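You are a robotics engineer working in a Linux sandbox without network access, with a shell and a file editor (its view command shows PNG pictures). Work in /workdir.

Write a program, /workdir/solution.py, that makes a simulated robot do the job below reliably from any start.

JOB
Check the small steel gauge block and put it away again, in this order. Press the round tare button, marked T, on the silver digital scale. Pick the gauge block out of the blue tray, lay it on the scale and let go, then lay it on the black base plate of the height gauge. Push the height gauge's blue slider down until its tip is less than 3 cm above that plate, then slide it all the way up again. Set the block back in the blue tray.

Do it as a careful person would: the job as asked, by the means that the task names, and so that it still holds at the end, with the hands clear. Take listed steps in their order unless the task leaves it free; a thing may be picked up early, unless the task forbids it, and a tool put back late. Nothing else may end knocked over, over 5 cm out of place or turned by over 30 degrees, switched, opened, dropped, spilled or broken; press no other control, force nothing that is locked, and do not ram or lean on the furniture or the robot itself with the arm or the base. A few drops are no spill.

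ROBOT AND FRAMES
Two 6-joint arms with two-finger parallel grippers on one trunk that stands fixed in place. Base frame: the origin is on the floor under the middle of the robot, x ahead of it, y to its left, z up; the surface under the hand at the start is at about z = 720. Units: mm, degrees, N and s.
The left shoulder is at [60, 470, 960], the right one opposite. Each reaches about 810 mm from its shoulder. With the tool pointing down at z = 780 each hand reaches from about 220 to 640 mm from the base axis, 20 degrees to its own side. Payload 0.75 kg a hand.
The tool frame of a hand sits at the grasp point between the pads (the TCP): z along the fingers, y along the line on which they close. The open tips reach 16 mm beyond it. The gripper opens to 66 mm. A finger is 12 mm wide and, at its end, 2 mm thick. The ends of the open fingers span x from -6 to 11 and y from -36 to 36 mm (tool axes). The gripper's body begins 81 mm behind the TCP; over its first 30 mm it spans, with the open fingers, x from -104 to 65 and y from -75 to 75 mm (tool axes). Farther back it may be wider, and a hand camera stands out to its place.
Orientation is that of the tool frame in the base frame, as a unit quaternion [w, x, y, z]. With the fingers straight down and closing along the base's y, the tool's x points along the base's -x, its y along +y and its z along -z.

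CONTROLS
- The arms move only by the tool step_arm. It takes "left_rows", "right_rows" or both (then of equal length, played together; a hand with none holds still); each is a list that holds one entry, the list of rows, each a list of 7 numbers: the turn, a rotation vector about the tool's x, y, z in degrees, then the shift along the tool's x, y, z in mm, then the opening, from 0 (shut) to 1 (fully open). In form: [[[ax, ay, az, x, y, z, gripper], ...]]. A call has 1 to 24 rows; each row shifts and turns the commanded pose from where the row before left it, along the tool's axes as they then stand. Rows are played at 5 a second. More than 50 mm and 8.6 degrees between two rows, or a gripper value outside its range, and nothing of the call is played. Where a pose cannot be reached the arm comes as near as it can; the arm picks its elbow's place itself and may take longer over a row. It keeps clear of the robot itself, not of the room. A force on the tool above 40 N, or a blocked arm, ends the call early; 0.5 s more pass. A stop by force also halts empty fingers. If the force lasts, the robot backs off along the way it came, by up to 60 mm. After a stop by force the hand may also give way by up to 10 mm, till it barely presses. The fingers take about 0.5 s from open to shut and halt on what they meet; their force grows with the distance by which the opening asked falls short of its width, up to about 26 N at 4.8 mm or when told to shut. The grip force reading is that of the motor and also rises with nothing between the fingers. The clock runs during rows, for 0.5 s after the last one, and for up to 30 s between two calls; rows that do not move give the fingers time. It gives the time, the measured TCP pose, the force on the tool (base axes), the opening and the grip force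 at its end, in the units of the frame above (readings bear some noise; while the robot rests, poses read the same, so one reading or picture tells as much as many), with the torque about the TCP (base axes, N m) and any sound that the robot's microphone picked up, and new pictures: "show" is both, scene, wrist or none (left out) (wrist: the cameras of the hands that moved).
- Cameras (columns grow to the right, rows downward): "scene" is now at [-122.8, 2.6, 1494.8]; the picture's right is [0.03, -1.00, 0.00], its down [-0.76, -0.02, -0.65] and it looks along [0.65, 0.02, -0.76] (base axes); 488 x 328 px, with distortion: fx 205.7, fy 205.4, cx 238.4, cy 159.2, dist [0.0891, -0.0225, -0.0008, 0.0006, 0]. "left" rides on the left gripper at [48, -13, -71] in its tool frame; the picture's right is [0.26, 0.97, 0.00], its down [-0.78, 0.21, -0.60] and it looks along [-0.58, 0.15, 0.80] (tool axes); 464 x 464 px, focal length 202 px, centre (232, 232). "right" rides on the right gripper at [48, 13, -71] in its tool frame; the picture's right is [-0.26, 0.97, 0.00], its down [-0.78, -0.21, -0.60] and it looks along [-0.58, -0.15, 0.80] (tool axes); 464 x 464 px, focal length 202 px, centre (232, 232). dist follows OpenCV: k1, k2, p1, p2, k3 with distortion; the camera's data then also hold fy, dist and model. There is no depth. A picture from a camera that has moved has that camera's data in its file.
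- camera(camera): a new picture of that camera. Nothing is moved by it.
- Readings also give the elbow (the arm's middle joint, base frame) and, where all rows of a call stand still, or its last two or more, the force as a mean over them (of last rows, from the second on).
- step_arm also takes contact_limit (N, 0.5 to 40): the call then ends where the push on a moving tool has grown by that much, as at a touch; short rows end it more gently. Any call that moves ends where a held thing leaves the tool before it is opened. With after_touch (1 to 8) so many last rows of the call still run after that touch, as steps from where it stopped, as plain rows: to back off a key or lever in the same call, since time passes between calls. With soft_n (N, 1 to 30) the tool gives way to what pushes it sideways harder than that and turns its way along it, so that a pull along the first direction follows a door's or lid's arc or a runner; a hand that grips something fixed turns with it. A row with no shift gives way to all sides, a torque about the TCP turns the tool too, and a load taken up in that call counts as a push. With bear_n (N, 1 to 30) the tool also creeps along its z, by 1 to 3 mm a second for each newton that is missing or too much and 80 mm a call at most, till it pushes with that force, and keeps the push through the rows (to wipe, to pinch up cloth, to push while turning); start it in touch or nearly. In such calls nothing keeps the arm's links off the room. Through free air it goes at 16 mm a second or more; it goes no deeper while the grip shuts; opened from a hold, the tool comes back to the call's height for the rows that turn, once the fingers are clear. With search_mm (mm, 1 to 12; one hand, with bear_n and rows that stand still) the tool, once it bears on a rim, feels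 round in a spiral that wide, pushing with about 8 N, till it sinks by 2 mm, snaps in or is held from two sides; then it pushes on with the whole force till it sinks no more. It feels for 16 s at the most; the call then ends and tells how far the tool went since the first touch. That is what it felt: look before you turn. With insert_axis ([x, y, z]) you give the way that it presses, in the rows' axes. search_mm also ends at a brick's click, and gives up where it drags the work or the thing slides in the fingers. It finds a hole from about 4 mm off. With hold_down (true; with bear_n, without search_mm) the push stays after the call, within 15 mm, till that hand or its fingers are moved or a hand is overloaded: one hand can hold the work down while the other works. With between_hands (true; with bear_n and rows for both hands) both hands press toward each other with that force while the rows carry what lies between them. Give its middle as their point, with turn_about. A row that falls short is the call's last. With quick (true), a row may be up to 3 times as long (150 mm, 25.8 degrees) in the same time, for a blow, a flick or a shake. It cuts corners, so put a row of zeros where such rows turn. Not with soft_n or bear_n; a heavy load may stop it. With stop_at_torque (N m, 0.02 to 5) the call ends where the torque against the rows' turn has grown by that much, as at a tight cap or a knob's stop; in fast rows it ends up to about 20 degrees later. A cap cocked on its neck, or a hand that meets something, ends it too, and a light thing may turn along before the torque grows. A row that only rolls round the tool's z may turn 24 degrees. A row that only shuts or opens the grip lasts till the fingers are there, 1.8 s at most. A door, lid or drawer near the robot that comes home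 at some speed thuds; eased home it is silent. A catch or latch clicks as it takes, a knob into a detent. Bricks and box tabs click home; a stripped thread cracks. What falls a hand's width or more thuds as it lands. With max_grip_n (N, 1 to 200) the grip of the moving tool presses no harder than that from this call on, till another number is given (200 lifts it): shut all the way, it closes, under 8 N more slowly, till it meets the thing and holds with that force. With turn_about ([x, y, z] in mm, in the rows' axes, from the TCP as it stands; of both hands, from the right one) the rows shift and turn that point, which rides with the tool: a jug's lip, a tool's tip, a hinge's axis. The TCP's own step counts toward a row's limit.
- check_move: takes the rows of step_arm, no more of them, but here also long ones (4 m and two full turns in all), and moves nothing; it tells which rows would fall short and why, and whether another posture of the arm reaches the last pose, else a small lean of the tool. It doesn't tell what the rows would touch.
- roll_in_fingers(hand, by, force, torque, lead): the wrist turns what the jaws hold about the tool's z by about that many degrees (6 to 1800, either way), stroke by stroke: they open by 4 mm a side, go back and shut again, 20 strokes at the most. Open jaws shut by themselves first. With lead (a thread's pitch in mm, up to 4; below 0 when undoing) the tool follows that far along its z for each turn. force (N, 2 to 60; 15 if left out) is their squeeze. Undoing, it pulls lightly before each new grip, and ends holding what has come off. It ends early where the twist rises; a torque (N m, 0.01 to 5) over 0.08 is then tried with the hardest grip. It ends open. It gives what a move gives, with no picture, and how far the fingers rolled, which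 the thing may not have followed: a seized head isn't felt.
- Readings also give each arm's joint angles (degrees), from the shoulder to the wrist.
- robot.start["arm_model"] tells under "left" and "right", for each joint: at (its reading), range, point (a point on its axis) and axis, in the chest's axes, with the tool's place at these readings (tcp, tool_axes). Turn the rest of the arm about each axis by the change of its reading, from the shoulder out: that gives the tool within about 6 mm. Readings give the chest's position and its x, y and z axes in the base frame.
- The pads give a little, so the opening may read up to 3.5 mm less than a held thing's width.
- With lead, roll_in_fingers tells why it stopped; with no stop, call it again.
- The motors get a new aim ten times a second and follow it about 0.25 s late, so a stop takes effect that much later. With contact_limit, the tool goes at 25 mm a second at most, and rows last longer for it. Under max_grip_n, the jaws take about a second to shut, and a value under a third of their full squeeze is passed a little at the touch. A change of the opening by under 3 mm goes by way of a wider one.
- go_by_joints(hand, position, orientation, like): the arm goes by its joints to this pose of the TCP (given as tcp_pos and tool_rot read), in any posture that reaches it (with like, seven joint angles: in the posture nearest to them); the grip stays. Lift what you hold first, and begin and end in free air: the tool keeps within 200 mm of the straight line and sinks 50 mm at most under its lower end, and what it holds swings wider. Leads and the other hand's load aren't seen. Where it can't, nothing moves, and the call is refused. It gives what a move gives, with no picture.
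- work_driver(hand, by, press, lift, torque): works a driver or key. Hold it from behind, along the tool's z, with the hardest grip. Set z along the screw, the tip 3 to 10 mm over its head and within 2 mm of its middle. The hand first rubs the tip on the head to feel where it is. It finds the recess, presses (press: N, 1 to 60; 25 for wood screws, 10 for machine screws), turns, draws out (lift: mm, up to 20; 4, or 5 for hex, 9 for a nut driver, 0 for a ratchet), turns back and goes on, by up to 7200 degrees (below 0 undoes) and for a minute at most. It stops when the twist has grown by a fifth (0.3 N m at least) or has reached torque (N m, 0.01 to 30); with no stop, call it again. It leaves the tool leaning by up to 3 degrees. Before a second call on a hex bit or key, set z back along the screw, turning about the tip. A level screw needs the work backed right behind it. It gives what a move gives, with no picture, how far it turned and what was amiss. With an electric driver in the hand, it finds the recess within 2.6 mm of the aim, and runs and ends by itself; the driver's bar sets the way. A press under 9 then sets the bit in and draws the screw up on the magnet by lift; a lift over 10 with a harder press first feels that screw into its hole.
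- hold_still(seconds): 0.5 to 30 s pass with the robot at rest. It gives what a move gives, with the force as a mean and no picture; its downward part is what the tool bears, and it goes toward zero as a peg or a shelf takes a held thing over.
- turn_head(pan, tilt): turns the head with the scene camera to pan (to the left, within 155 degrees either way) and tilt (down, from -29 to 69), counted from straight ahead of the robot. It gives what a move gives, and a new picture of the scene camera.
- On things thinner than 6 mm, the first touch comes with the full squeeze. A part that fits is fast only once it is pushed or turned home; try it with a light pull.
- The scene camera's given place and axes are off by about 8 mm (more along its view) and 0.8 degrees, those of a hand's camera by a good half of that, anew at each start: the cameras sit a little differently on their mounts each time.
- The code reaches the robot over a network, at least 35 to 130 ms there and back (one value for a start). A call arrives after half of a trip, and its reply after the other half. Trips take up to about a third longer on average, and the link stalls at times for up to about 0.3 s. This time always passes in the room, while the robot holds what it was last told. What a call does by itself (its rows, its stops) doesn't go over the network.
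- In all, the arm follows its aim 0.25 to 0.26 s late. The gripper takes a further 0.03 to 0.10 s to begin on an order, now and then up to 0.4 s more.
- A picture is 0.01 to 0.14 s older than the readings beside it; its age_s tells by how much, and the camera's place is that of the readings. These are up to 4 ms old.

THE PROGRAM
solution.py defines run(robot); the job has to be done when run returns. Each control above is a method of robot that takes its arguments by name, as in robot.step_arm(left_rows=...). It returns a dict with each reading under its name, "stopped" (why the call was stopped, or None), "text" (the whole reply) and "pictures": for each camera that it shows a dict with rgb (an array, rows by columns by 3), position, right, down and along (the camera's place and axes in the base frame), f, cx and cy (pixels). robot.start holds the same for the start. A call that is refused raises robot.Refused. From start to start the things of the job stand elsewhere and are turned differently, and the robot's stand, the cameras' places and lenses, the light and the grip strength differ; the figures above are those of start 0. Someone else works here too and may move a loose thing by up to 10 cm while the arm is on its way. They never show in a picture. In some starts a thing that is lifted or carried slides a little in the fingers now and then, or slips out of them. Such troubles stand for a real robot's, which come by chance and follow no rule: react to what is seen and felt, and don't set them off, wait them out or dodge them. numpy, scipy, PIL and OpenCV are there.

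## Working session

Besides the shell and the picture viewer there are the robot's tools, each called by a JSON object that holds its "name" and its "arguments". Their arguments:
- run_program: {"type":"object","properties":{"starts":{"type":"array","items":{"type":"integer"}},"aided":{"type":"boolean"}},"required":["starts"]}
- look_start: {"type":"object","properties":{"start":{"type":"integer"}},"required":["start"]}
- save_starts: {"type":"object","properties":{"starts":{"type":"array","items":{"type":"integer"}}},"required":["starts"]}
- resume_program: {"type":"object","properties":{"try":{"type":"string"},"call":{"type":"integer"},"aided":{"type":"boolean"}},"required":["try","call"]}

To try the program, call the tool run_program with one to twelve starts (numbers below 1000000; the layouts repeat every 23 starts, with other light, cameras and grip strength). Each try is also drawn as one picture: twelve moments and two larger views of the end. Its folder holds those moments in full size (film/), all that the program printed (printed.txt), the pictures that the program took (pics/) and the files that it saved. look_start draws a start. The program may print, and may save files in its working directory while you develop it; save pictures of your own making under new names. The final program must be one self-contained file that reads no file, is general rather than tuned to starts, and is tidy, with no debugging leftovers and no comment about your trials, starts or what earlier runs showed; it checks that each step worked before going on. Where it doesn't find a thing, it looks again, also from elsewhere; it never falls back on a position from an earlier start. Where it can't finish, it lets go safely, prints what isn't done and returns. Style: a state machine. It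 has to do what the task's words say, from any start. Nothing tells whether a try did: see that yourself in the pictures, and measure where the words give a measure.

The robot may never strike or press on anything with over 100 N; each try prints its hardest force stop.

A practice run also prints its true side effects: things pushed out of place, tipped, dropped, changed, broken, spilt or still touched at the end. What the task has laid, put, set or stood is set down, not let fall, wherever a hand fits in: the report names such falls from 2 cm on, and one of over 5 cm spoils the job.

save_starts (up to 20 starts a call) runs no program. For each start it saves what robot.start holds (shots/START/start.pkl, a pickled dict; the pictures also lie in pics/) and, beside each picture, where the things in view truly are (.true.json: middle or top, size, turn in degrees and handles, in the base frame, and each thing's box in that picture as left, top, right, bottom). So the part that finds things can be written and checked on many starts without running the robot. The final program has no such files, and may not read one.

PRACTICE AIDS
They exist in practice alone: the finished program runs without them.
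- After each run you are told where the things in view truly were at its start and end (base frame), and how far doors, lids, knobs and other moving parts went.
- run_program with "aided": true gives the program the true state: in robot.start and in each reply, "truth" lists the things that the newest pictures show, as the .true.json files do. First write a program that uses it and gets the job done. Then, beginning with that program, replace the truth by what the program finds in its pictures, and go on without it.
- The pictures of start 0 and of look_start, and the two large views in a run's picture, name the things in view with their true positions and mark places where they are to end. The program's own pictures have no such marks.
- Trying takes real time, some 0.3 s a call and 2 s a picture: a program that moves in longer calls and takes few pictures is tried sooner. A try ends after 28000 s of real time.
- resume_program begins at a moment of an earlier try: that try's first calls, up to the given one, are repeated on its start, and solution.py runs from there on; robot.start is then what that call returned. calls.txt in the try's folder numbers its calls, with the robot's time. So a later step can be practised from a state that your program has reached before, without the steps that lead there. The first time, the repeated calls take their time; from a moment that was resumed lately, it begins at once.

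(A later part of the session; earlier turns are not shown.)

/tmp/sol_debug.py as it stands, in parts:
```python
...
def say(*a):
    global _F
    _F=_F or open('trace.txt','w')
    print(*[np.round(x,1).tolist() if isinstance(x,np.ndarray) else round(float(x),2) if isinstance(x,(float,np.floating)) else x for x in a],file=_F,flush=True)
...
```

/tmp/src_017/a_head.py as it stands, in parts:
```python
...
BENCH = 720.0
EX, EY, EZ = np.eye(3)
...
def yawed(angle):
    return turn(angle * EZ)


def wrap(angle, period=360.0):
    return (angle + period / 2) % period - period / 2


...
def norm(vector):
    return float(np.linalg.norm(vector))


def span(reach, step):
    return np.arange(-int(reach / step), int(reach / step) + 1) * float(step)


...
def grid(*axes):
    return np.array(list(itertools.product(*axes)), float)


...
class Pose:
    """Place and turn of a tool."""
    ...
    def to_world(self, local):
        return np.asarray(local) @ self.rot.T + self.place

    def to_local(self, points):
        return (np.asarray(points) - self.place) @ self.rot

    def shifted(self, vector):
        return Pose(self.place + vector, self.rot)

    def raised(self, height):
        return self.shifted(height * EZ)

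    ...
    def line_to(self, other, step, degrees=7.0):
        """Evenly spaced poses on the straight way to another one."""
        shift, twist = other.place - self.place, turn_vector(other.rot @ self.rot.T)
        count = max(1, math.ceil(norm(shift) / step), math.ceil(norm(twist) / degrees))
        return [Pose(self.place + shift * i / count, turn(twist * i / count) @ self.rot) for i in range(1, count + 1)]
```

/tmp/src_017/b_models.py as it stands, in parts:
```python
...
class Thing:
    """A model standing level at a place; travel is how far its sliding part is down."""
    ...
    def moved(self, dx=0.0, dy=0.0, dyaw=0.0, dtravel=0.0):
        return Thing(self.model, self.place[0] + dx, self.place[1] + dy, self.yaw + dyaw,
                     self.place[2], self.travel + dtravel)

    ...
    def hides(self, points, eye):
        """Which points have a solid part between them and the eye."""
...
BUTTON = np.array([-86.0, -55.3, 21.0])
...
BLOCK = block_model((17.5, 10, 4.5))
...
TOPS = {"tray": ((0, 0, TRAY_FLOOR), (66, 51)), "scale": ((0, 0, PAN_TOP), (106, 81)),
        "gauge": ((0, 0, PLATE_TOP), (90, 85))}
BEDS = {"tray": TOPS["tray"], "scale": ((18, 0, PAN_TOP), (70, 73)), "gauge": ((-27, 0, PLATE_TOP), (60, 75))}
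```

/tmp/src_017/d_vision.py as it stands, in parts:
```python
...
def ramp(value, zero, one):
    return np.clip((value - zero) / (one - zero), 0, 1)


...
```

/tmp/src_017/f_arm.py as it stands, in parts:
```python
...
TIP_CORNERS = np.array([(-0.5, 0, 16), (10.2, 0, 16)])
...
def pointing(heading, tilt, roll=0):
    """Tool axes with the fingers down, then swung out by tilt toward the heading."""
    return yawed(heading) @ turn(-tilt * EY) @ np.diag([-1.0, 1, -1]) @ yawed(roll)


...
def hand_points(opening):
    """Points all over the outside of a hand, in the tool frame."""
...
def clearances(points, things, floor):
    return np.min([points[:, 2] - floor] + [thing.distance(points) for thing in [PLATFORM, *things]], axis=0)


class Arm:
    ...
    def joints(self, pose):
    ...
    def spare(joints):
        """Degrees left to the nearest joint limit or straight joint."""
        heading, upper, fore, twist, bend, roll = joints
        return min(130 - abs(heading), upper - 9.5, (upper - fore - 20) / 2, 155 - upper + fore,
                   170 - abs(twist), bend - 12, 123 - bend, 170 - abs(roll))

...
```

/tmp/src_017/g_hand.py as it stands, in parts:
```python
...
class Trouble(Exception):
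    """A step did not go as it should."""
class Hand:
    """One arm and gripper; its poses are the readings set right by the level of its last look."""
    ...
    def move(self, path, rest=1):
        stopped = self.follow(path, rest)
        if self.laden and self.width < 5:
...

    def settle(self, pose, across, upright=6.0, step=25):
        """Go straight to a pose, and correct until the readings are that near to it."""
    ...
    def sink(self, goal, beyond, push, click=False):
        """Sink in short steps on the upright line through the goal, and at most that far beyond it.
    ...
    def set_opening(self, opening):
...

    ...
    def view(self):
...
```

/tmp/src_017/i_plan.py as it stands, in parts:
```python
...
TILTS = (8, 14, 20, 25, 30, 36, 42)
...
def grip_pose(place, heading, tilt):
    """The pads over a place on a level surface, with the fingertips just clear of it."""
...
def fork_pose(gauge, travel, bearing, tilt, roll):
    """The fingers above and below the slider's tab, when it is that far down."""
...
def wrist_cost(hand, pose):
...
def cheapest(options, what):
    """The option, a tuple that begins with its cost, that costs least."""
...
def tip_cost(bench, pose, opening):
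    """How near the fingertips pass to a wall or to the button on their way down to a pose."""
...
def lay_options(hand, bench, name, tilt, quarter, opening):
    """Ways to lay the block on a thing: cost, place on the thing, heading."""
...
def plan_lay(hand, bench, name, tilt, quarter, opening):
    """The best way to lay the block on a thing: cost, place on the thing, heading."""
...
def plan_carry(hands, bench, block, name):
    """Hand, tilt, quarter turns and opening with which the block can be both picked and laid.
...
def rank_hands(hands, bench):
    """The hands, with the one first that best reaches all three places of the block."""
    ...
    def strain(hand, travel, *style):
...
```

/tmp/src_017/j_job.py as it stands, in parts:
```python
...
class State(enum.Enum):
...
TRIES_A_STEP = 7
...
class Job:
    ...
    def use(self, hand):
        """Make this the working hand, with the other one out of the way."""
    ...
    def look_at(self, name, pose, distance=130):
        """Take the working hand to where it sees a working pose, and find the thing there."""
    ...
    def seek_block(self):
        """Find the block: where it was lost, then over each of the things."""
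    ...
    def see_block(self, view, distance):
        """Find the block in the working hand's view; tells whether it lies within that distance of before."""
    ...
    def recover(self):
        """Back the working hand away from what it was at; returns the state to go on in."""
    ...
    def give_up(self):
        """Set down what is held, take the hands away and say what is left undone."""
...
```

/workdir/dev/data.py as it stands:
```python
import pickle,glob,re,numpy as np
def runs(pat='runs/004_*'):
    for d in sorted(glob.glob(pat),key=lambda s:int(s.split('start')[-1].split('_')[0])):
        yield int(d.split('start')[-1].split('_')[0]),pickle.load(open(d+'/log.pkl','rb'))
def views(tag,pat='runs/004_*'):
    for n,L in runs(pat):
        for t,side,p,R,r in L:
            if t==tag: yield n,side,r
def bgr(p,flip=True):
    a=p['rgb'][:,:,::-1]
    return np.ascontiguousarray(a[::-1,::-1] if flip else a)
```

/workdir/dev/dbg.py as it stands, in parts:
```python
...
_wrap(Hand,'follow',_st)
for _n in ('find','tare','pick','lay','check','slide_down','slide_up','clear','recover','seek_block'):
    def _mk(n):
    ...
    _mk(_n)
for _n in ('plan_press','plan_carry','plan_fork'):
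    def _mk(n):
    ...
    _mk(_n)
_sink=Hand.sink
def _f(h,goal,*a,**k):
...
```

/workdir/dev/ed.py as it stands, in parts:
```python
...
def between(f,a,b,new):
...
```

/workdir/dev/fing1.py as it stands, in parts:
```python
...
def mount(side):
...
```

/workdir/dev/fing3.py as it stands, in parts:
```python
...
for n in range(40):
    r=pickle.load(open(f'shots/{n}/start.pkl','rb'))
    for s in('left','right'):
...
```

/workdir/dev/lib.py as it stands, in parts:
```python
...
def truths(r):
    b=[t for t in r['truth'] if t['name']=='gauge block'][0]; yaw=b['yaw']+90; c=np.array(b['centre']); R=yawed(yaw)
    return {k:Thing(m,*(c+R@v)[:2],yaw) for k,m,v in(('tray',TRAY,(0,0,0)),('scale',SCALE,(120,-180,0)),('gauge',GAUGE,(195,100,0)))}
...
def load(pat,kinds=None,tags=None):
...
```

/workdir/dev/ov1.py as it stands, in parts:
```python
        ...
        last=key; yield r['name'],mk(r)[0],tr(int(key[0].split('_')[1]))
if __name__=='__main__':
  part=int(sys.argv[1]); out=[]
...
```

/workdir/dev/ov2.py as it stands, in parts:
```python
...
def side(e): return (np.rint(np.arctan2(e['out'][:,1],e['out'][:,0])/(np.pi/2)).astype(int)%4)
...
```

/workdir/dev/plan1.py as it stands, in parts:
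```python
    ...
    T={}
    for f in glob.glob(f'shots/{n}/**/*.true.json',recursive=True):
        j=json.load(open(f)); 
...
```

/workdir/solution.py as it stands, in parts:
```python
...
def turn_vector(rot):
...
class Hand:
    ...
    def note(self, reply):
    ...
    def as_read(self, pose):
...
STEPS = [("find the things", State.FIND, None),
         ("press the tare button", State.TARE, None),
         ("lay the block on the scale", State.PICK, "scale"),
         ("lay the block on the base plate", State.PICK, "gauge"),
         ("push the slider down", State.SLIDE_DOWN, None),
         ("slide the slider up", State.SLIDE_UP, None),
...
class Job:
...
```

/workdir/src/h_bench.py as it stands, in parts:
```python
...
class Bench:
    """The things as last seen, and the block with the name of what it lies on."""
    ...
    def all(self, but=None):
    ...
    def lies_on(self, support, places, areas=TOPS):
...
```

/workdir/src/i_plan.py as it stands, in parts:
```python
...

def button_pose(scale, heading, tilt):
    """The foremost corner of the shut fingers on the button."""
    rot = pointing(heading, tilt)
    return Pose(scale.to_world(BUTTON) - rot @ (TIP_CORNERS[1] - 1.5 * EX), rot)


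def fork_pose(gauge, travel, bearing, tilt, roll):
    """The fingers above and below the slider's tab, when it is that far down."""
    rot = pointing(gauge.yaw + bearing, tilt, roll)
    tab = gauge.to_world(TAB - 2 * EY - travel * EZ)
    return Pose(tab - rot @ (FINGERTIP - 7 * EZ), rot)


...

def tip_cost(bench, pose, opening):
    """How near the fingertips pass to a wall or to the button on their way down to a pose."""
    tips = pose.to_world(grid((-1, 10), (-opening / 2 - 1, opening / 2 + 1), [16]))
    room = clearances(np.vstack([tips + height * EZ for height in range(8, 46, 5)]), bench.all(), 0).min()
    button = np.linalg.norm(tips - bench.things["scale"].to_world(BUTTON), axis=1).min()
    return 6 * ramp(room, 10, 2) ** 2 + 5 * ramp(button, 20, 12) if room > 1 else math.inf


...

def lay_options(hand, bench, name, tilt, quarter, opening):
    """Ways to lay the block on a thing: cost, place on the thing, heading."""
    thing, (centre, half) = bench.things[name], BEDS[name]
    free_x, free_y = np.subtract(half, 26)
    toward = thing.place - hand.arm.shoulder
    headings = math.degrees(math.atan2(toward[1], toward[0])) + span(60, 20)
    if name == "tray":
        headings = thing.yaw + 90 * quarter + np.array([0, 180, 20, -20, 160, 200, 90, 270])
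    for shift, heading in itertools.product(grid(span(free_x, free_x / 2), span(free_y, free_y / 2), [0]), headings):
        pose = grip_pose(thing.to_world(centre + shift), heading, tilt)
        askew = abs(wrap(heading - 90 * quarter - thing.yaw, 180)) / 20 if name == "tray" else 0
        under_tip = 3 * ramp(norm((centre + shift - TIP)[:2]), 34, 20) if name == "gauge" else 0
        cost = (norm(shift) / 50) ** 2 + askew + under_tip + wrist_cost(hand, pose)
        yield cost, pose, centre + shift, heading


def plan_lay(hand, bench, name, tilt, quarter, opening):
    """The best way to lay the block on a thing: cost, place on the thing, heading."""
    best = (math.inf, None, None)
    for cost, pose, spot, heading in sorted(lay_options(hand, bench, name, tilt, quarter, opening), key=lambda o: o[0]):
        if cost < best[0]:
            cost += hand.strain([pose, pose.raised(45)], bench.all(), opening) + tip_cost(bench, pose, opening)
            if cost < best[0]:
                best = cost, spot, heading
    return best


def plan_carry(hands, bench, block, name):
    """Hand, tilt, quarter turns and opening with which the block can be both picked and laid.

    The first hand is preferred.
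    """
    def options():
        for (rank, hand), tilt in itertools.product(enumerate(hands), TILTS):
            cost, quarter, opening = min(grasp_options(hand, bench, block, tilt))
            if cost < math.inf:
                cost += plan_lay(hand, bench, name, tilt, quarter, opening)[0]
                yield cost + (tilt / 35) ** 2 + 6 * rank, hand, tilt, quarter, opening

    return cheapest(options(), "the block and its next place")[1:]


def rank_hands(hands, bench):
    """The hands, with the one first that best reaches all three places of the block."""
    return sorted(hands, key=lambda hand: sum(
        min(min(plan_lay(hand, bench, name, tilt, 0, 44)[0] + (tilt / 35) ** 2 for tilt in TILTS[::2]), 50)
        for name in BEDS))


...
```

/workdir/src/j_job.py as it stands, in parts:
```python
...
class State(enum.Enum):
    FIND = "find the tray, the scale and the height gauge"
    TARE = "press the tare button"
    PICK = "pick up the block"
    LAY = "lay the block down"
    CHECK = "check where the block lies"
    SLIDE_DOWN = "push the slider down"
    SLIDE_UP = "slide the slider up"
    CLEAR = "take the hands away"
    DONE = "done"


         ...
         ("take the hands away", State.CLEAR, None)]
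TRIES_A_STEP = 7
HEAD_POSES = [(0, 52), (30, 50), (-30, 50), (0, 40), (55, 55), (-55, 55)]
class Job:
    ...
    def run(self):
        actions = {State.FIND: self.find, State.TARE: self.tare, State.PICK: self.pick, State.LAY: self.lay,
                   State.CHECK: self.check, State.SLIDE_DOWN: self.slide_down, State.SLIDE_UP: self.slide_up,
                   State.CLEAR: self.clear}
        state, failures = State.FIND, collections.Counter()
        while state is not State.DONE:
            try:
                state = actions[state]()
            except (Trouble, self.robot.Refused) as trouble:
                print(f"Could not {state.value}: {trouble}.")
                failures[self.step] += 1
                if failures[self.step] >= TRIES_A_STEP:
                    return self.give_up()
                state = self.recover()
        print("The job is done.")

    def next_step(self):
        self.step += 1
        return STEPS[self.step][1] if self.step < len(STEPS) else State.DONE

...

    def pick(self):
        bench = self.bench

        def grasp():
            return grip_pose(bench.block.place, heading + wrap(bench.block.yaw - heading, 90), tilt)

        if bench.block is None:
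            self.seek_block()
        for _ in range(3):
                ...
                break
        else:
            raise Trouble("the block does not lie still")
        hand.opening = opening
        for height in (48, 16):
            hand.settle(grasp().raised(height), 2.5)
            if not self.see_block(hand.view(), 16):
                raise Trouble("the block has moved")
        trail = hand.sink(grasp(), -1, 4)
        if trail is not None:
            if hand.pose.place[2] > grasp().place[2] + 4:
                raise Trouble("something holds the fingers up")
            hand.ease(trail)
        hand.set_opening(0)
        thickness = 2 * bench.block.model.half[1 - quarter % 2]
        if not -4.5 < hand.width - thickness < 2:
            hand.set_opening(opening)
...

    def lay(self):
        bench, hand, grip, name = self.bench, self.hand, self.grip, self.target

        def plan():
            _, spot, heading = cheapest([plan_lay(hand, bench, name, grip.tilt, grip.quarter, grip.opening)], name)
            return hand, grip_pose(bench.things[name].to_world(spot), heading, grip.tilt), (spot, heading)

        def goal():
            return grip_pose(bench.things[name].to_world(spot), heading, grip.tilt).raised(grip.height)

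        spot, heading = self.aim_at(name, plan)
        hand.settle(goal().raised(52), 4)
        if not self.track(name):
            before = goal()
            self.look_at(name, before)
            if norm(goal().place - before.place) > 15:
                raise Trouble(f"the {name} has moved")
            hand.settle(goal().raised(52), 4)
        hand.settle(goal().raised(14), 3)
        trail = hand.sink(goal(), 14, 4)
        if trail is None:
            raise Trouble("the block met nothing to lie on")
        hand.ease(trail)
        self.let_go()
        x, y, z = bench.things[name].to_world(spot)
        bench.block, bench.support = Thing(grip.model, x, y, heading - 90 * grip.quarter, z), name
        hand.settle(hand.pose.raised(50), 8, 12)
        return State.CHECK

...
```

```bash
cd /workdir; cat > /tmp/e3.py <<'E'
import sys; sys.path.insert(0,'dev'); from ed import *
between('i_plan','def button_pose(','def fork_pose(','''def touch_pose(point, heading, tilt):
    """The foremost corner of the shut fingers on a point."""
    rot = pointing(heading, tilt)
    return Pose(point - rot @ (TIP_CORNERS[1] - 1.5 * EX), rot)


def button_pose(scale, heading, tilt):
    return touch_pose(scale.to_world(BUTTON), heading, tilt)


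def drag_pose(block, heading, tilt, offset):
    return touch_pose(block.to_world(block.model.half * (*offset, 2)), heading, tilt)


''')
between('i_plan','def tip_cost(','def lay_options(','''def tip_room(bench, pose, opening):
    """How near the fingers pass to a wall on their way down to a pose."""
    points = hand_points(round(opening))
    points = pose.to_world(points[points[:, 2] > -30])
    floor = points[:, 2].min()
    points = np.vstack([points + height * EZ for height in range(0, 40, 6)])
    return clearances(points[points[:, 2] > floor + 7], bench.all(), 0).min()


def grip_cost(hand, bench, pose, opening):
    """What it takes to bring the open fingers down to a pose, past the walls and the tare button."""
    room = tip_room(bench, pose, opening)
    if room < 6:
        return math.inf
    tips = pose.to_world(grid((-1, 10), (-opening / 2 - 1, opening / 2 + 1), [16]))
    button = np.linalg.norm(tips - bench.things["scale"].to_world(BUTTON), axis=1).min()
    if button < 14:
        return math.inf
    return hand.strain([pose, pose.raised(45)], bench.all(), opening) + 4 * ramp(room, 10, 6) + 4 * ramp(button, 24, 14)


def hidden_share(hand, bench, block, pose):
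    """How much of the block the things hide from the hand's camera at a pose."""
    points = block.to_world(grid((-1, 0, 1), (-1, 0, 1), [2]) * block.model.half)
    return np.any([thing.hides(points, pose.to_world(hand.mount.eye)) for thing in bench.all()], axis=0).mean()


def grasp_options(hand, bench, block, tilt):
    """Ways to grip the block: cost, quarter turns from its long axis, opening."""
    for quarter in range(4):
        pose = grip_pose(block.place, block.yaw + 90 * quarter, tilt)
        if hand.arm.spare(hand.joints(pose)) > 1 and hidden_share(hand, bench, block, pose.raised(16)) < 0.2:
            for play in (24, 14):
                opening = 2 * block.model.half[1 - quarter % 2] + play
                cost = grip_cost(hand, bench, pose, opening) + wrist_cost(hand, pose)
                yield cost + 0.6 * (quarter % 2) + (24 - play) / 8, quarter, opening


''')
sub('i_plan',"cost += hand.strain([pose, pose.raised(45)], bench.all(), opening) + tip_cost(bench, pose, opening)\n            if","cost += grip_cost(hand, bench, pose, opening)\n            if")
between('i_plan','def plan_carry(','def rank_hands(','''class Carries:
    """The ways to carry the block to the named thing; the first of the hands is preferred."""

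    def __init__(self, hands, bench, name):
        self.hands, self.bench = hands, bench
        self.lay_cost = functools.cache(lambda hand, *grip: plan_lay(hand, bench, name, *grip)[0])

    def best(self, block):
        """Cost, hand, tilt, quarter turns and opening with which the block can be both picked and laid."""
        options = [(math.inf, None, None, None, None)]
        for (rank, hand), tilt in itertools.product(enumerate(self.hands), TILTS):
            cost, *grip = min(grasp_options(hand, self.bench, block, tilt), default=(math.inf,))
            if cost < math.inf:
                options.append((cost + self.lay_cost(hand, tilt, *grip) + (tilt / 35) ** 2 + 6 * rank, hand, tilt, *grip))
        return min(options, key=lambda option: option[0])


def free_shifts(bench, distance):
    """The shifts of that length which the block can make on what it lies on, the roomiest first."""
    block = bench.block
    ring = block.to_world(grid(span(1, 0.5), span(1, 1), [0]) * block.model.half + 8 * EZ)
    shifts = []
    for shift in (distance * yawed(angle) @ EX for angle in range(0, 360, 20)):
        room = [clearances(ring + share * shift, bench.all(), 0).min() for share in np.linspace(0, 1, 9)]
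        if min(room) > min(room[0], 3) - 1 and room[-1] > 6 and bench.lies_on(bench.support, block.place + shift, BEDS):
            shifts.append(shift)
    return shifts


def plan_drag(hands, bench, name):
    """Hand, shift and touch (heading, tilt, offset) for dragging the block to where it can be picked up."""
    block, carries = bench.block, Carries(hands, bench, name)

    def touches():
        offsets = grid(span(0.5, 0.5), span(0.4, 0.4))
        for (rank, hand), tilt, heading in itertools.product(enumerate(hands), (3, *TILTS), span(140, 20)):
            pose = drag_pose(block, heading, tilt, (0, 0))
            cost = hand.strain([pose, pose.raised(45)], bench.all(), 0) + wrist_cost(hand, pose)
            if cost < math.inf:
                cost += 8 * hidden_share(hand, bench, block, pose.raised(40)) + (tilt / 30) ** 2 + 3 * rank
                for offset in offsets:
                    room = tip_room(bench, drag_pose(block, heading, tilt, offset), 0)
                    yield cost + 12 * ramp(room, 7, -1) ** 2 + 3 * norm(offset), hand, (heading, tilt, offset)

    touches = sorted(touches(), key=lambda touch: touch[0])[:20]

    def options(shift):
        carry = carries.best(block.moved(*shift[:2]))[0]
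        for cost, hand, touch in touches if carry < math.inf else ():
            way = [drag_pose(block, *touch).shifted(share * shift) for share in (0.33, 0.67, 1)]
            cost += hand.strain(way, bench.all(), 0) + 12 * ramp(min(tip_room(bench, p, 0) for p in way), 7, -1) ** 2
            yield cost + carry, hand, shift, touch

    for distance in (30, 55, 85, 120):
        found = [option for shift in free_shifts(bench, distance) for option in options(shift) if option[0] < math.inf]
        if found:
            return cheapest(found, "the block")[1:]
    raise Trouble("no hand can get at the block")


''')
E
python /tmp/e3.py; cat > dev/mc.py <<'E'
from lib import *
import json
class FR:
    def __init__(s,r): s.start=r
def layout(n):
    r=pickle.load(open(f'shots/{n}/start.pkl','rb')); T={}
    for f in glob.glob(f'shots/{n}/**/*.true.json',recursive=True)+glob.glob(f'shots/{n+23}/**/*.true.json',recursive=True):
        j=json.load(open(f))
        for t in (j if isinstance(j,list) else j.get('things',[])): T[t['name']]=t
    if 'gauge block' not in T: return None,None
    B=Bench(); B.things=truths({'truth':[T['gauge block']]}); H=[Hand(FR(r),s) for s in('left','right')]
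    return B,rank_hands(H,B)
if __name__=='__main__':
  rng=np.random.default_rng(int(sys.argv[1]))
  for n in range(int(sys.argv[1])%2,23,2):
    B,H=layout(n)
    if B is None: print(n,'none'); continue
    for k in range(int(sys.argv[2])):
        a,b=[('tray','scale'),('scale','gauge'),('gauge','tray')][k%3]
        while 1:
            pa,pb=(B.things[x].to_world(BEDS[x][0]) for x in(a,b)); p=pa+(pb-pa)*rng.uniform(0,1)+np.r_[rng.normal(0,35,2),0]
            yaw=rng.uniform(0,180); sup=[s for s in [*TOPS,None] if B.lies_on(s,np.r_[p[:2],BENCH+(TOPS[s][0][2] if s else 0)])]
            if not sup: continue
            s=sup[0]; blk=Thing(BLOCK,*p[:2],yaw,BENCH+(TOPS[s][0][2] if s else 0))
            ring=blk.to_world(grid(span(1,0.25),span(1,0.5),[0])*BLOCK.half+8*EZ)
            if clearances(ring,B.all(),0).min()>0.3: break
        B.block,B.support=blk,s; t0=time.time(); c=Carries(H,B,b).best(blk); t1=time.time()
        o=f'{n} {a}>{b} on {s} {B.things["tray"].to_local(blk.place)[:2].round()} y{yaw:.0f} '
        if c[0]<math.inf: o+=f'direct {c[0]:.1f} {c[1].side} {c[2:4]} {t1-t0:.1f}s'
        else:
            try:
                h,sh,t=plan_drag(H,B,b); o+=f'DRAG {h.side} {sh[:2].round()} {t} room {tip_room(B,drag_pose(blk,*t),0):.1f} hid {hidden_share(h,B,blk,drag_pose(blk,*t).raised(40)):.1f} {time.time()-t1:.1f}s'
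            except Trouble as e: o+=f'NONE {time.time()-t1:.1f}s'
        print(o,flush=True)
E
cd dev; export OMP_NUM_THREADS=1; timeout 560 python mc.py 0 9 > /tmp/a.txt & timeout 560 python mc.py 1 9 > /tmp/b.txt; wait; cat /tmp/a.txt /tmp/b.txt | grep -c direct;  cat /tmp/a.txt /tmp/b.txt | grep -v direct | cut -c1-150; grep -h direct /tmp/[ab].txt | awk '{for(i=1;i<=NF;i++) if($i=="direct" && $(i+1)>14) print}'
```

```text
164
0 gauge>tray on tray [ 16. -29.] y32 DRAG left [ 5. 30.] (np.float64(-20.0), 3, array([0., 0.])) room 10.0 hid 0.0 8.6s
0 scale>gauge on scale [ 187. -195.] y116 DRAG right [-23.  19.] (np.float64(40.0), 36, array([0., 0.])) room 20.2 hid 0.0 5.5s
0 scale>gauge on None [139. -19.] y112 DRAG left [ -5. -30.] (np.float64(0.0), 14, array([0., 0.])) room 15.2 hid 0.0 14.6s
2 scale>gauge on None [109.  -6.] y104 DRAG left [ 15. -26.] (np.float64(0.0), 14, array([0., 0.])) room 8.8 hid 0.0 13.2s
2 gauge>tray on tray [49. 31.] y132 DRAG left [-23. -19.] (np.float64(0.0), 8, array([0., 0.])) room 8.0 hid 0.0 6.5s
6 gauge>tray on tray [45. 40.] y167 DRAG left [-28. -10.] (np.float64(80.0), 25, array([0., 0.])) room 5.7 hid 0.0 7.2s
8 gauge>tray on tray [48. 24.] y121 DRAG left [-23. -19.] (np.float64(-80.0), 3, array([0., 0.])) room 8.7 hid 0.0 7.1s
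8 scale>gauge on gauge [208.  28.] y157 DRAG left [-30.   0.] (np.float64(20.0), 36, array([0., 0.])) room 20.2 hid 0.0 4.2s
8 scale>gauge on None [195. -56.] y91 DRAG left [-28.  10.] (np.float64(-20.0), 30, array([0., 0.])) room 32.4 hid 0.0 4.4s
10 gauge>tray on tray [-9. 11.] y155 DRAG left [ 15. -26.] (np.float64(-140.0), 25, array([0., 0.])) room 15.8 hid 0.0 8.0s
12 scale>gauge on None [159. -72.] y125 DRAG left [-28.  10.] (np.float64(-20.0), 3, array([0., 0.])) room 13.5 hid 0.0 15.6s
14 tray>scale on tray [ 29. -28.] y92 DRAG left [-5. 30.] (np.float64(-60.0), 8, array([0., 0.])) room 13.1 hid 0.0 20.9s
16 tray>scale on None [110. -69.] y123 DRAG right [28. 10.] (np.float64(40.0), 3, array([0., 0.])) room 21.2 hid 0.0 14.6s
16 gauge>tray on tray [ 39. -23.] y16 DRAG left [ 5. 30.] (np.float64(-60.0), 8, array([0., 0.])) room 15.0 hid 0.0 20.2s
16 tray>scale on tray [-24.  25.] y178 DRAG left [  5. -30.] (np.float64(-60.0), 3, array([0., 0.])) room 14.4 hid 0.0 20.3s
18 gauge>tray on tray [ 50. -19.] y112 DRAG left [-30.   0.] (np.float64(-80.0), 8, array([0., 0.])) room 8.1 hid 0.0 10.8s
18 tray>scale on None [106. -37.] y105 DRAG left [30.  0.] (np.float64(-40.0), 8, array([0., 0.])) room 13.2 hid 0.0 14.1s
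18 scale>gauge on None [148. -15.] y52 DRAG left [-23. -19.] (np.float64(-80.0), 8, array([0., 0.])) room 12.8 hid 0.0 16.7s
18 scale>gauge on None [200. -38.] y70 DRAG left [-23. -19.] (np.float64(0.0), 30, array([0., 0.])) room 29.9 hid 0.0 6.6s
1 tray>scale on None [ 99. -81.] y171 DRAG left [15. 26.] (np.float64(0.0), 8, array([0., 0.])) room 8.3 hid 0.0 14.3s
1 gauge>tray on None [86. 46.] y97 NONE 2.3s
1 gauge>tray on tray [ 23. -30.] y49 DRAG left [-23.  19.] (np.float64(-60.0), 8, array([0., 0.])) room 9.3 hid 0.0 15.2s
3 tray>scale on tray [ 11. -36.] y150 DRAG left [15. 26.] (np.float64(-20.0), 14, array([0., 0.])) room 7.1 hid 0.0 10.5s
3 tray>scale on tray [-8. 36.] y19 DRAG left [  5. -30.] (np.float64(-80.0), 3, array([0., 0.])) room 8.8 hid 0.0 11.3s
5 tray>scale on None [ 78. -74.] y179 DRAG right [30.  0.] (np.float64(80.0), 20, array([0., 0.])) room 8.2 hid 0.0 6.1s
7 gauge>tray on None [79. 94.] y38 DRAG left [-28.  10.] (np.float64(-40.0), 14, array([0., 0.])) room 9.6 hid 0.0 9.0s
11 scale>gauge on scale [ 204. -174.] y109 DRAG left [-23.  19.] (np.float64(-20.0), 42, array([0., 0.])) room 15.2 hid 0.0 4.0s
11 tray>scale on tray [ 34. -22.] y165 DRAG left [-23.  19.] (np.float64(-40.0), 3, array([0., 0.])) room 14.2 hid 0.0 16.2s
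13 tray>scale on tray [ 46. -12.] y117 DRAG left [-30.   0.] (np.float64(0.0), 3, array([0., 0.])) room 8.9 hid 0.0 10.7s
13 gauge>tray on None [80. 93.] y89 DRAG left [-5. 30.] (np.float64(0.0), 8, array([0., 0.])) room 10.9 hid 0.0 16.8s
15 tray>scale on None [ 89. -72.] y37 DRAG left [23. 19.] (np.float64(-40.0), 3, array([0., 0.])) room 11.2 hid 0.0 7.4s
19 gauge>tray on gauge [184.  96.] y76 DRAG left [-28.  10.] (np.float64(20.0), 36, array([0., 0.])) room 18.2 hid 0.0 15.4s
21 gauge>tray on None [54. 79.] y37 DRAG left [-15.  26.] (np.float64(0.0), 3, array([0., 0.])) room 6.8 hid 0.0 11.5s
21 tray>scale on None [ 41. -75.] y167 DRAG left [-120.    0.] (np.float64(-80.0), 3, array([0., 0.])) room 6.9 hid 0.0 4.6s
```

```bash
cd /workdir; cat > /tmp/e4.py <<'E'
import sys; sys.path.insert(0,'dev'); from ed import *
between('i_plan','def drag_pose(','def fork_pose(','''def drag_pose(block, heading, tilt):
    return touch_pose(block.to_world(block.model.half * (0, 0, 2)), heading, tilt)


''')
between('i_plan','def free_shifts(','def rank_hands(','''def free_shifts(bench, distance):
    """The shifts of that length which the block can make on what it lies on."""
    block = bench.block
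    ring = block.to_world(grid(span(1, 0.5), span(1, 1), [0]) * block.model.half + 8 * EZ)
    nearest = min(bench.all(), key=lambda thing: thing.distance(block.place))
    for angle in nearest.yaw + np.arange(0, 360, 22.5):
        shift = distance * yawed(angle) @ EX
        room = [clearances(ring + share * shift, bench.all(), 0).min() for share in np.linspace(0, 1, 9)]
        if min(room) > min(room[0], 2) - 2 and bench.lies_on(bench.support, block.place + shift, BEDS):
            yield shift


def plan_drag(hands, bench, name):
    """Hand, heading, tilt and shift with which a fingertip drags the block to where it can be picked up."""
    block, carries = bench.block, Carries(hands, bench, name)

    def way_cost(hand, way):
        cost = hand.strain(way, bench.all(), 0)
        return cost if cost == math.inf else cost + 12 * ramp(min(tip_room(bench, p, 0) for p in way), 8, -1) ** 2

    def touches():
        for (rank, hand), tilt, heading in itertools.product(enumerate(hands), (3, *TILTS), span(140, 20)):
            pose = drag_pose(block, heading, tilt)
            cost = way_cost(hand, [pose, pose.raised(45)]) + wrist_cost(hand, pose) + (tilt / 30) ** 2 + 3 * rank
            yield cost + 8 * hidden_share(hand, bench, block, pose.raised(40)), hand, heading, tilt

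    def options(shift):
        carry = carries.best(block.moved(*shift[:2]))[0]
        for cost, hand, heading, tilt in best_touches if carry < math.inf else ():
            way = [drag_pose(block, heading, tilt).shifted(share * shift) for share in (0.33, 0.67, 1)]
            yield cost + carry + way_cost(hand, way), hand, heading, tilt, shift

    best_touches = sorted(touches(), key=lambda touch: touch[0])[:12]
    for distance in (32, 55, 85, 125):
        found = [option for shift in free_shifts(bench, distance) for option in options(shift) if option[0] < math.inf]
        if found:
            break
    return cheapest(found, "the block")[1:]


''')
sub('j_job','''    LAY = "lay the block down"
''','''    DRAG = "drag the block to where it can be picked up"
    LAY = "lay the block down"
''')
sub('j_job',"TRIES_A_STEP = 7","TRIES_A_STEP = 10")
between('j_job','''        actions = {State.FIND''','''    def next_step''','''        actions = {State.FIND: self.find, State.TARE: self.tare, State.PICK: self.pick, State.DRAG: self.drag,
                   State.LAY: self.lay, State.CHECK: self.check, State.SLIDE_DOWN: self.slide_down,
                   State.SLIDE_UP: self.slide_up, State.CLEAR: self.clear}
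        state, tries = State.FIND, collections.Counter()
        while state is not State.DONE:
            tries[self.step, state] += 1
            if tries[self.step, state] > TRIES_A_STEP:
                self.give_up()
                return
            try:
                state = actions[state]()
            except (Trouble, self.robot.Refused) as trouble:
                print(f"Could not {state.value}: {trouble}.")
                state = self.recover()
        print("The job is done.")

''')
between('j_job','''    def pick(self):''','''        trail = hand.sink(grasp(), -1, 4)''','''    def close_in(self, pose, heights):
        """Come down over a pose that goes with the block, and look at the block from each of these heights."""
        for height in heights:
            self.hand.settle(pose().raised(height), 2.5)
            if not self.see_block(self.hand.view(), 16):
                raise Trouble("the block has moved")

    def pick(self):
        bench = self.bench

        def grasp():
            return grip_pose(bench.block.place, heading + wrap(bench.block.yaw - heading, 90), tilt)

        if bench.block is None:
            self.seek_block()
        _, hand, tilt, quarter, opening = Carries(self.hands, bench, self.target).best(bench.block)
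        if hand is None:
            return State.DRAG
        heading = bench.block.yaw + 90 * quarter
        self.use(hand)
        if not self.see_block(self.look_at(bench.support, grasp()), 20):
            return State.PICK
        hand.opening = opening
        self.close_in(grasp, (48, 16))
''')
sub('j_job','''    def lay(self):''','''    def drag(self):
        bench = self.bench
        hand, heading, tilt, shift = plan_drag(self.hands, bench, self.target)

        def touch():
            return drag_pose(bench.block, heading, tilt)

        self.use(hand)
        if not self.see_block(self.look_at(bench.support, touch()), 20):
            return State.PICK
        self.close_in(touch, [55])
        hand.set_opening(0)
        hand.settle(touch().raised(30), 2)
        hand.settle(touch().raised(12), 2)
        if hand.sink(touch(), 7, 5) is None or hand.pose.place[2] > touch().place[2] + 6:
            raise Trouble("the fingertip did not come down on the block")
        start = hand.pose
        hand.move(start.line_to(start.shifted(shift * (1 + 5 / norm(shift))), 4))
        bench.block = bench.block.moved(*(hand.pose.place - start.place)[:2])
        hand.settle(hand.pose.raised(50), 8, 12)
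        self.see_block(self.look_at(bench.support, touch()), 20)
        return State.PICK

    def lay(self):''')
sub('i_plan',"hidden_share(hand, bench, block, pose.raised(40))","hidden_share(hand, bench, block, pose.raised(55))")
sub('/workdir/dev/dbg.py',"'find','tare','pick',","'find','tare','pick','drag',")
sub('/workdir/dev/dbg.py',"'plan_carry',","'plan_drag',")
sub('/workdir/dev/dbg.py',"_sink=Hand.sink","""_best=Carries.best
def _g(c,b):
    r=_best(c,b)
    if b is c.bench.block: say('  carry',r[0],r[1] and r[1].side,*r[2:])
    return r
Carries.best=_g
_sink=Hand.sink""")
sub('/workdir/dev/mc.py',"h,sh,t=plan_drag(H,B,b)","h,*t,sh=plan_drag(H,B,b)")
E
python /tmp/e4.py; cat > dev/plan2.py <<'E'
from mc import *
for n in range(int(sys.argv[1]),23,2):
    B,H=layout(n); t0=time.time()
    if B is None: continue
    o=f"{n:2d} {B.things['tray'].place[:2].round()} {H[0].side[0]}"
    t=B.things['tray']; blk=Thing(BLOCK,*t.place[:2],t.yaw,724)
    for name in('scale','gauge','tray'):
        cc,h,tilt,q,op=Carries(H,B,name).best(blk)
        if h is None: o+=' NONE'; break
        c,spot,hd=plan_lay(h,B,name,tilt,q,op)
        o+=f' | {h.side[0]} t{tilt} q{q} o{op:.0f} c{cc:.1f} {spot[:2].round()} h{wrap(hd):.0f}'
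        w=B.things[name].to_world(spot); blk=Thing(BLOCK,*w[:2],hd-90*q,w[2])
    print(o,f'{time.time()-t0:.0f}s',flush=True)
E
cd dev; export OMP_NUM_THREADS=1; timeout 560 python plan2.py 0 > /tmp/a.txt & timeout 560 python plan2.py 1 > /tmp/b.txt; wait; cat /tmp/a.txt /tmp/b.txt
```

```text
 0 [398. 150.] l | l t20 q0 o44 c2.1 [-4. 47.] h-48 | l t25 q0 o44 c1.0 [-61.   0.] h-22 | l t25 q0 o44 c1.5 [0. 0.] h0 9s
 2 [416. 200.] l | l t20 q0 o44 c1.2 [-4. 24.] h-43 | l t25 q0 o44 c1.0 [-44.  24.] h-17 | l t25 q0 o44 c1.6 [0. 0.] h0 7s
 4 [330. 200.] l | l t8 q0 o44 c0.5 [-4.  0.] h-49 | l t20 q0 o44 c1.2 [-61. -24.] h-40 | l t20 q0 o44 c1.3 [0. 0.] h0 8s
 6 [400. 321.] l | l t8 q0 o44 c0.1 [18.  0.] h-36 | l t20 q0 o44 c1.2 [-61.   0.] h-5 | l t20 q0 o44 c3.4 [20. 12.] h20 6s
 8 [350.  79.] l | l t25 q0 o44 c3.1 [-26.  47.] h-54 | l t25 q0 o44 c1.1 [-44.  24.] h-31 | l t25 q0 o44 c1.7 [0. 0.] h0 11s
10 [253. 313.] l | l t20 q2 o44 c2.2 [18.  0.] h-46 | l t20 q2 o44 c2.9 [-61. -24.] h71 | l t20 q2 o44 c3.6 [0. 0.] h-135 8s
12 [400. 300.] l | l t8 q0 o44 c0.1 [18.  0.] h-37 | l t25 q0 o44 c1.3 [-61.   0.] h13 | l t20 q0 o44 c3.3 [0. 0.] h-180 7s
14 [387.  34.] l | l t25 q0 o44 c3.7 [-26.  47.] h-66 | l t36 q0 o44 c1.3 [-44.   0.] h-43 | l t30 q0 o44 c4.1 [40.  0.] h-45 12s
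16 [392.  39.] l | l t25 q0 o44 c3.5 [-26.  47.] h-66 | l t36 q0 o44 c1.3 [-44.   0.] h-43 | l t30 q0 o44 c4.2 [40.  0.] h-45 11s
18 [350.  94.] l | l t20 q0 o44 c2.6 [-26.  47.] h-54 | l t25 q0 o44 c1.2 [-61.   0.] h-10 | l t20 q0 o44 c1.6 [0. 0.] h0 12s
20 [290. 200.] l | l t8 q0 o44 c0.4 [18.  0.] h-52 | l t20 q0 o44 c1.6 [-61.   0.] h-62 | l t20 q0 o44 c2.2 [20.  0.] h0 16s
22 [300. 150.] l | l t8 q0 o44 c0.8 [-4. 24.] h-54 | l t20 q0 o44 c1.3 [-61. -24.] h-47 | l t20 q0 o44 c1.4 [0. 0.] h0 16s
 1 [300.  85.] l | l t20 q0 o44 c2.0 [-26.  24.] h-57 | l t25 q0 o44 c1.3 [-61.   0.] h-13 | l t20 q0 o44 c1.9 [0. 0.] h0 13s
 3 [350. 195.] l | l t8 q0 o44 c0.7 [-4. 24.] h-48 | l t20 q0 o44 c1.2 [-61. -24.] h-40 | l t20 q0 o44 c1.2 [0. 0.] h0 10s
 5 [ 464. -181.] r | r t8 q0 o44 c0.6 [18.  0.] h12 | r t8 q0 o44 c1.6 [-61. -49.] h40 | r t8 q0 o44 c0.7 [0. 0.] h-45 6s
 7 [300.  48.] r | r t8 q0 o44 c0.4 [18.  0.] h43 | r t36 q3 o59 c3.9 [-44. -49.] h55 | r t36 q3 o59 c3.0 [0. 0.] h90 9s
 9 [350.  86.] l | l t25 q0 o44 c2.8 [-4. 47.] h-54 | l t30 q0 o44 c1.2 [-44.   0.] h-10 | l t25 q0 o44 c2.1 [0. 0.] h0 12s
11 [400. 202.] l | l t14 q0 o44 c1.1 [-4. 24.] h-44 | l t25 q0 o44 c1.2 [-61.   0.] h3 | l t20 q0 o44 c1.4 [0. 0.] h0 8s
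13 [350. 329.] l | l t8 q0 o44 c0.6 [18.  0.] h-38 | l t20 q0 o44 c1.5 [-61. -24.] h-45 | l t20 q0 o44 c3.7 [0. 0.] h-180 9s
15 [350. 201.] l | l t14 q0 o44 c0.6 [18.  0.] h-48 | l t20 q0 o44 c1.3 [-61. -24.] h-39 | l t14 q0 o44 c1.1 [0. 0.] h0 8s
17 [300.  69.] l | l t20 q0 o44 c2.2 [-4. 47.] h-58 | l t25 q0 o44 c1.3 [-61.   0.] h-15 | l t25 q0 o44 c1.8 [0. 0.] h0 10s
19 [350. 270.] l | l t8 q0 o44 c0.2 [18.  0.] h-43 | l t20 q0 o44 c1.5 [-61.   0.] h8 | l t20 q0 o44 c2.8 [0. 0.] h-180 9s
21 [341. 200.] l | l t14 q0 o44 c0.6 [18.  0.] h-48 | l t20 q0 o44 c1.2 [-61. -24.] h-40 | l t14 q0 o44 c1.2 [0. 0.] h0 13s
```

```bash
cd /workdir; cat > dev/x_drop.py <<'E'
import random as _rnd
STEPS[1:]=[("scale",State.PICK,"scale"),("gauge",State.PICK,"gauge"),("tray",State.PICK,"tray"),("clear",State.CLEAR,None)]
_J=[]; _done=collections.Counter()
_init=Job.__init__
def _i(self,robot): _init(self,robot); _J.append(self); _rnd.seed(str(robot.start['left_tcp_pos'])+str(robot.start['right_tcp_pos'])+str(robot.start['left_contact_force']))
Job.__init__=_i
_move=Hand.move
def _m(h,path,rest=1):
    j=_J[0]
    if h.laden and len(path)>5 and _done[j.step]<1 and norm((path[-1].place-h.pose.place)[:2])>60:
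        _done[j.step]+=1; k=_rnd.randint(0,len(path)-1); path=path[:k+2]
        poses=[h.read]+[h.as_read(p) for p in path]
        rows=[[*map(float,[*turn_vector(a.rot.T@b.rot),*a.to_local(b.place)]),0.0 if i<k else (h.width+14)/66] for i,(a,b) in enumerate(zip(poses,poses[1:]))][:24]
        h.note(h.robot.step_arm(**{f'{h.side}_rows':[rows+[rows[-1][6:] and [0]*6+[(h.width+14)/66]]][:24]}))
        say('  DROP',k,h.pose.place); h.set_opening(0)
        raise Trouble('the block slipped out of the fingers')
    return _move(h,path,rest)
Hand.move=_m
E
cat src/*.py dev/rec.py dev/dbg.py dev/x_drop.py > solution.py; python -c "exec(open('solution.py').read())"
```

```text
(no output)
```

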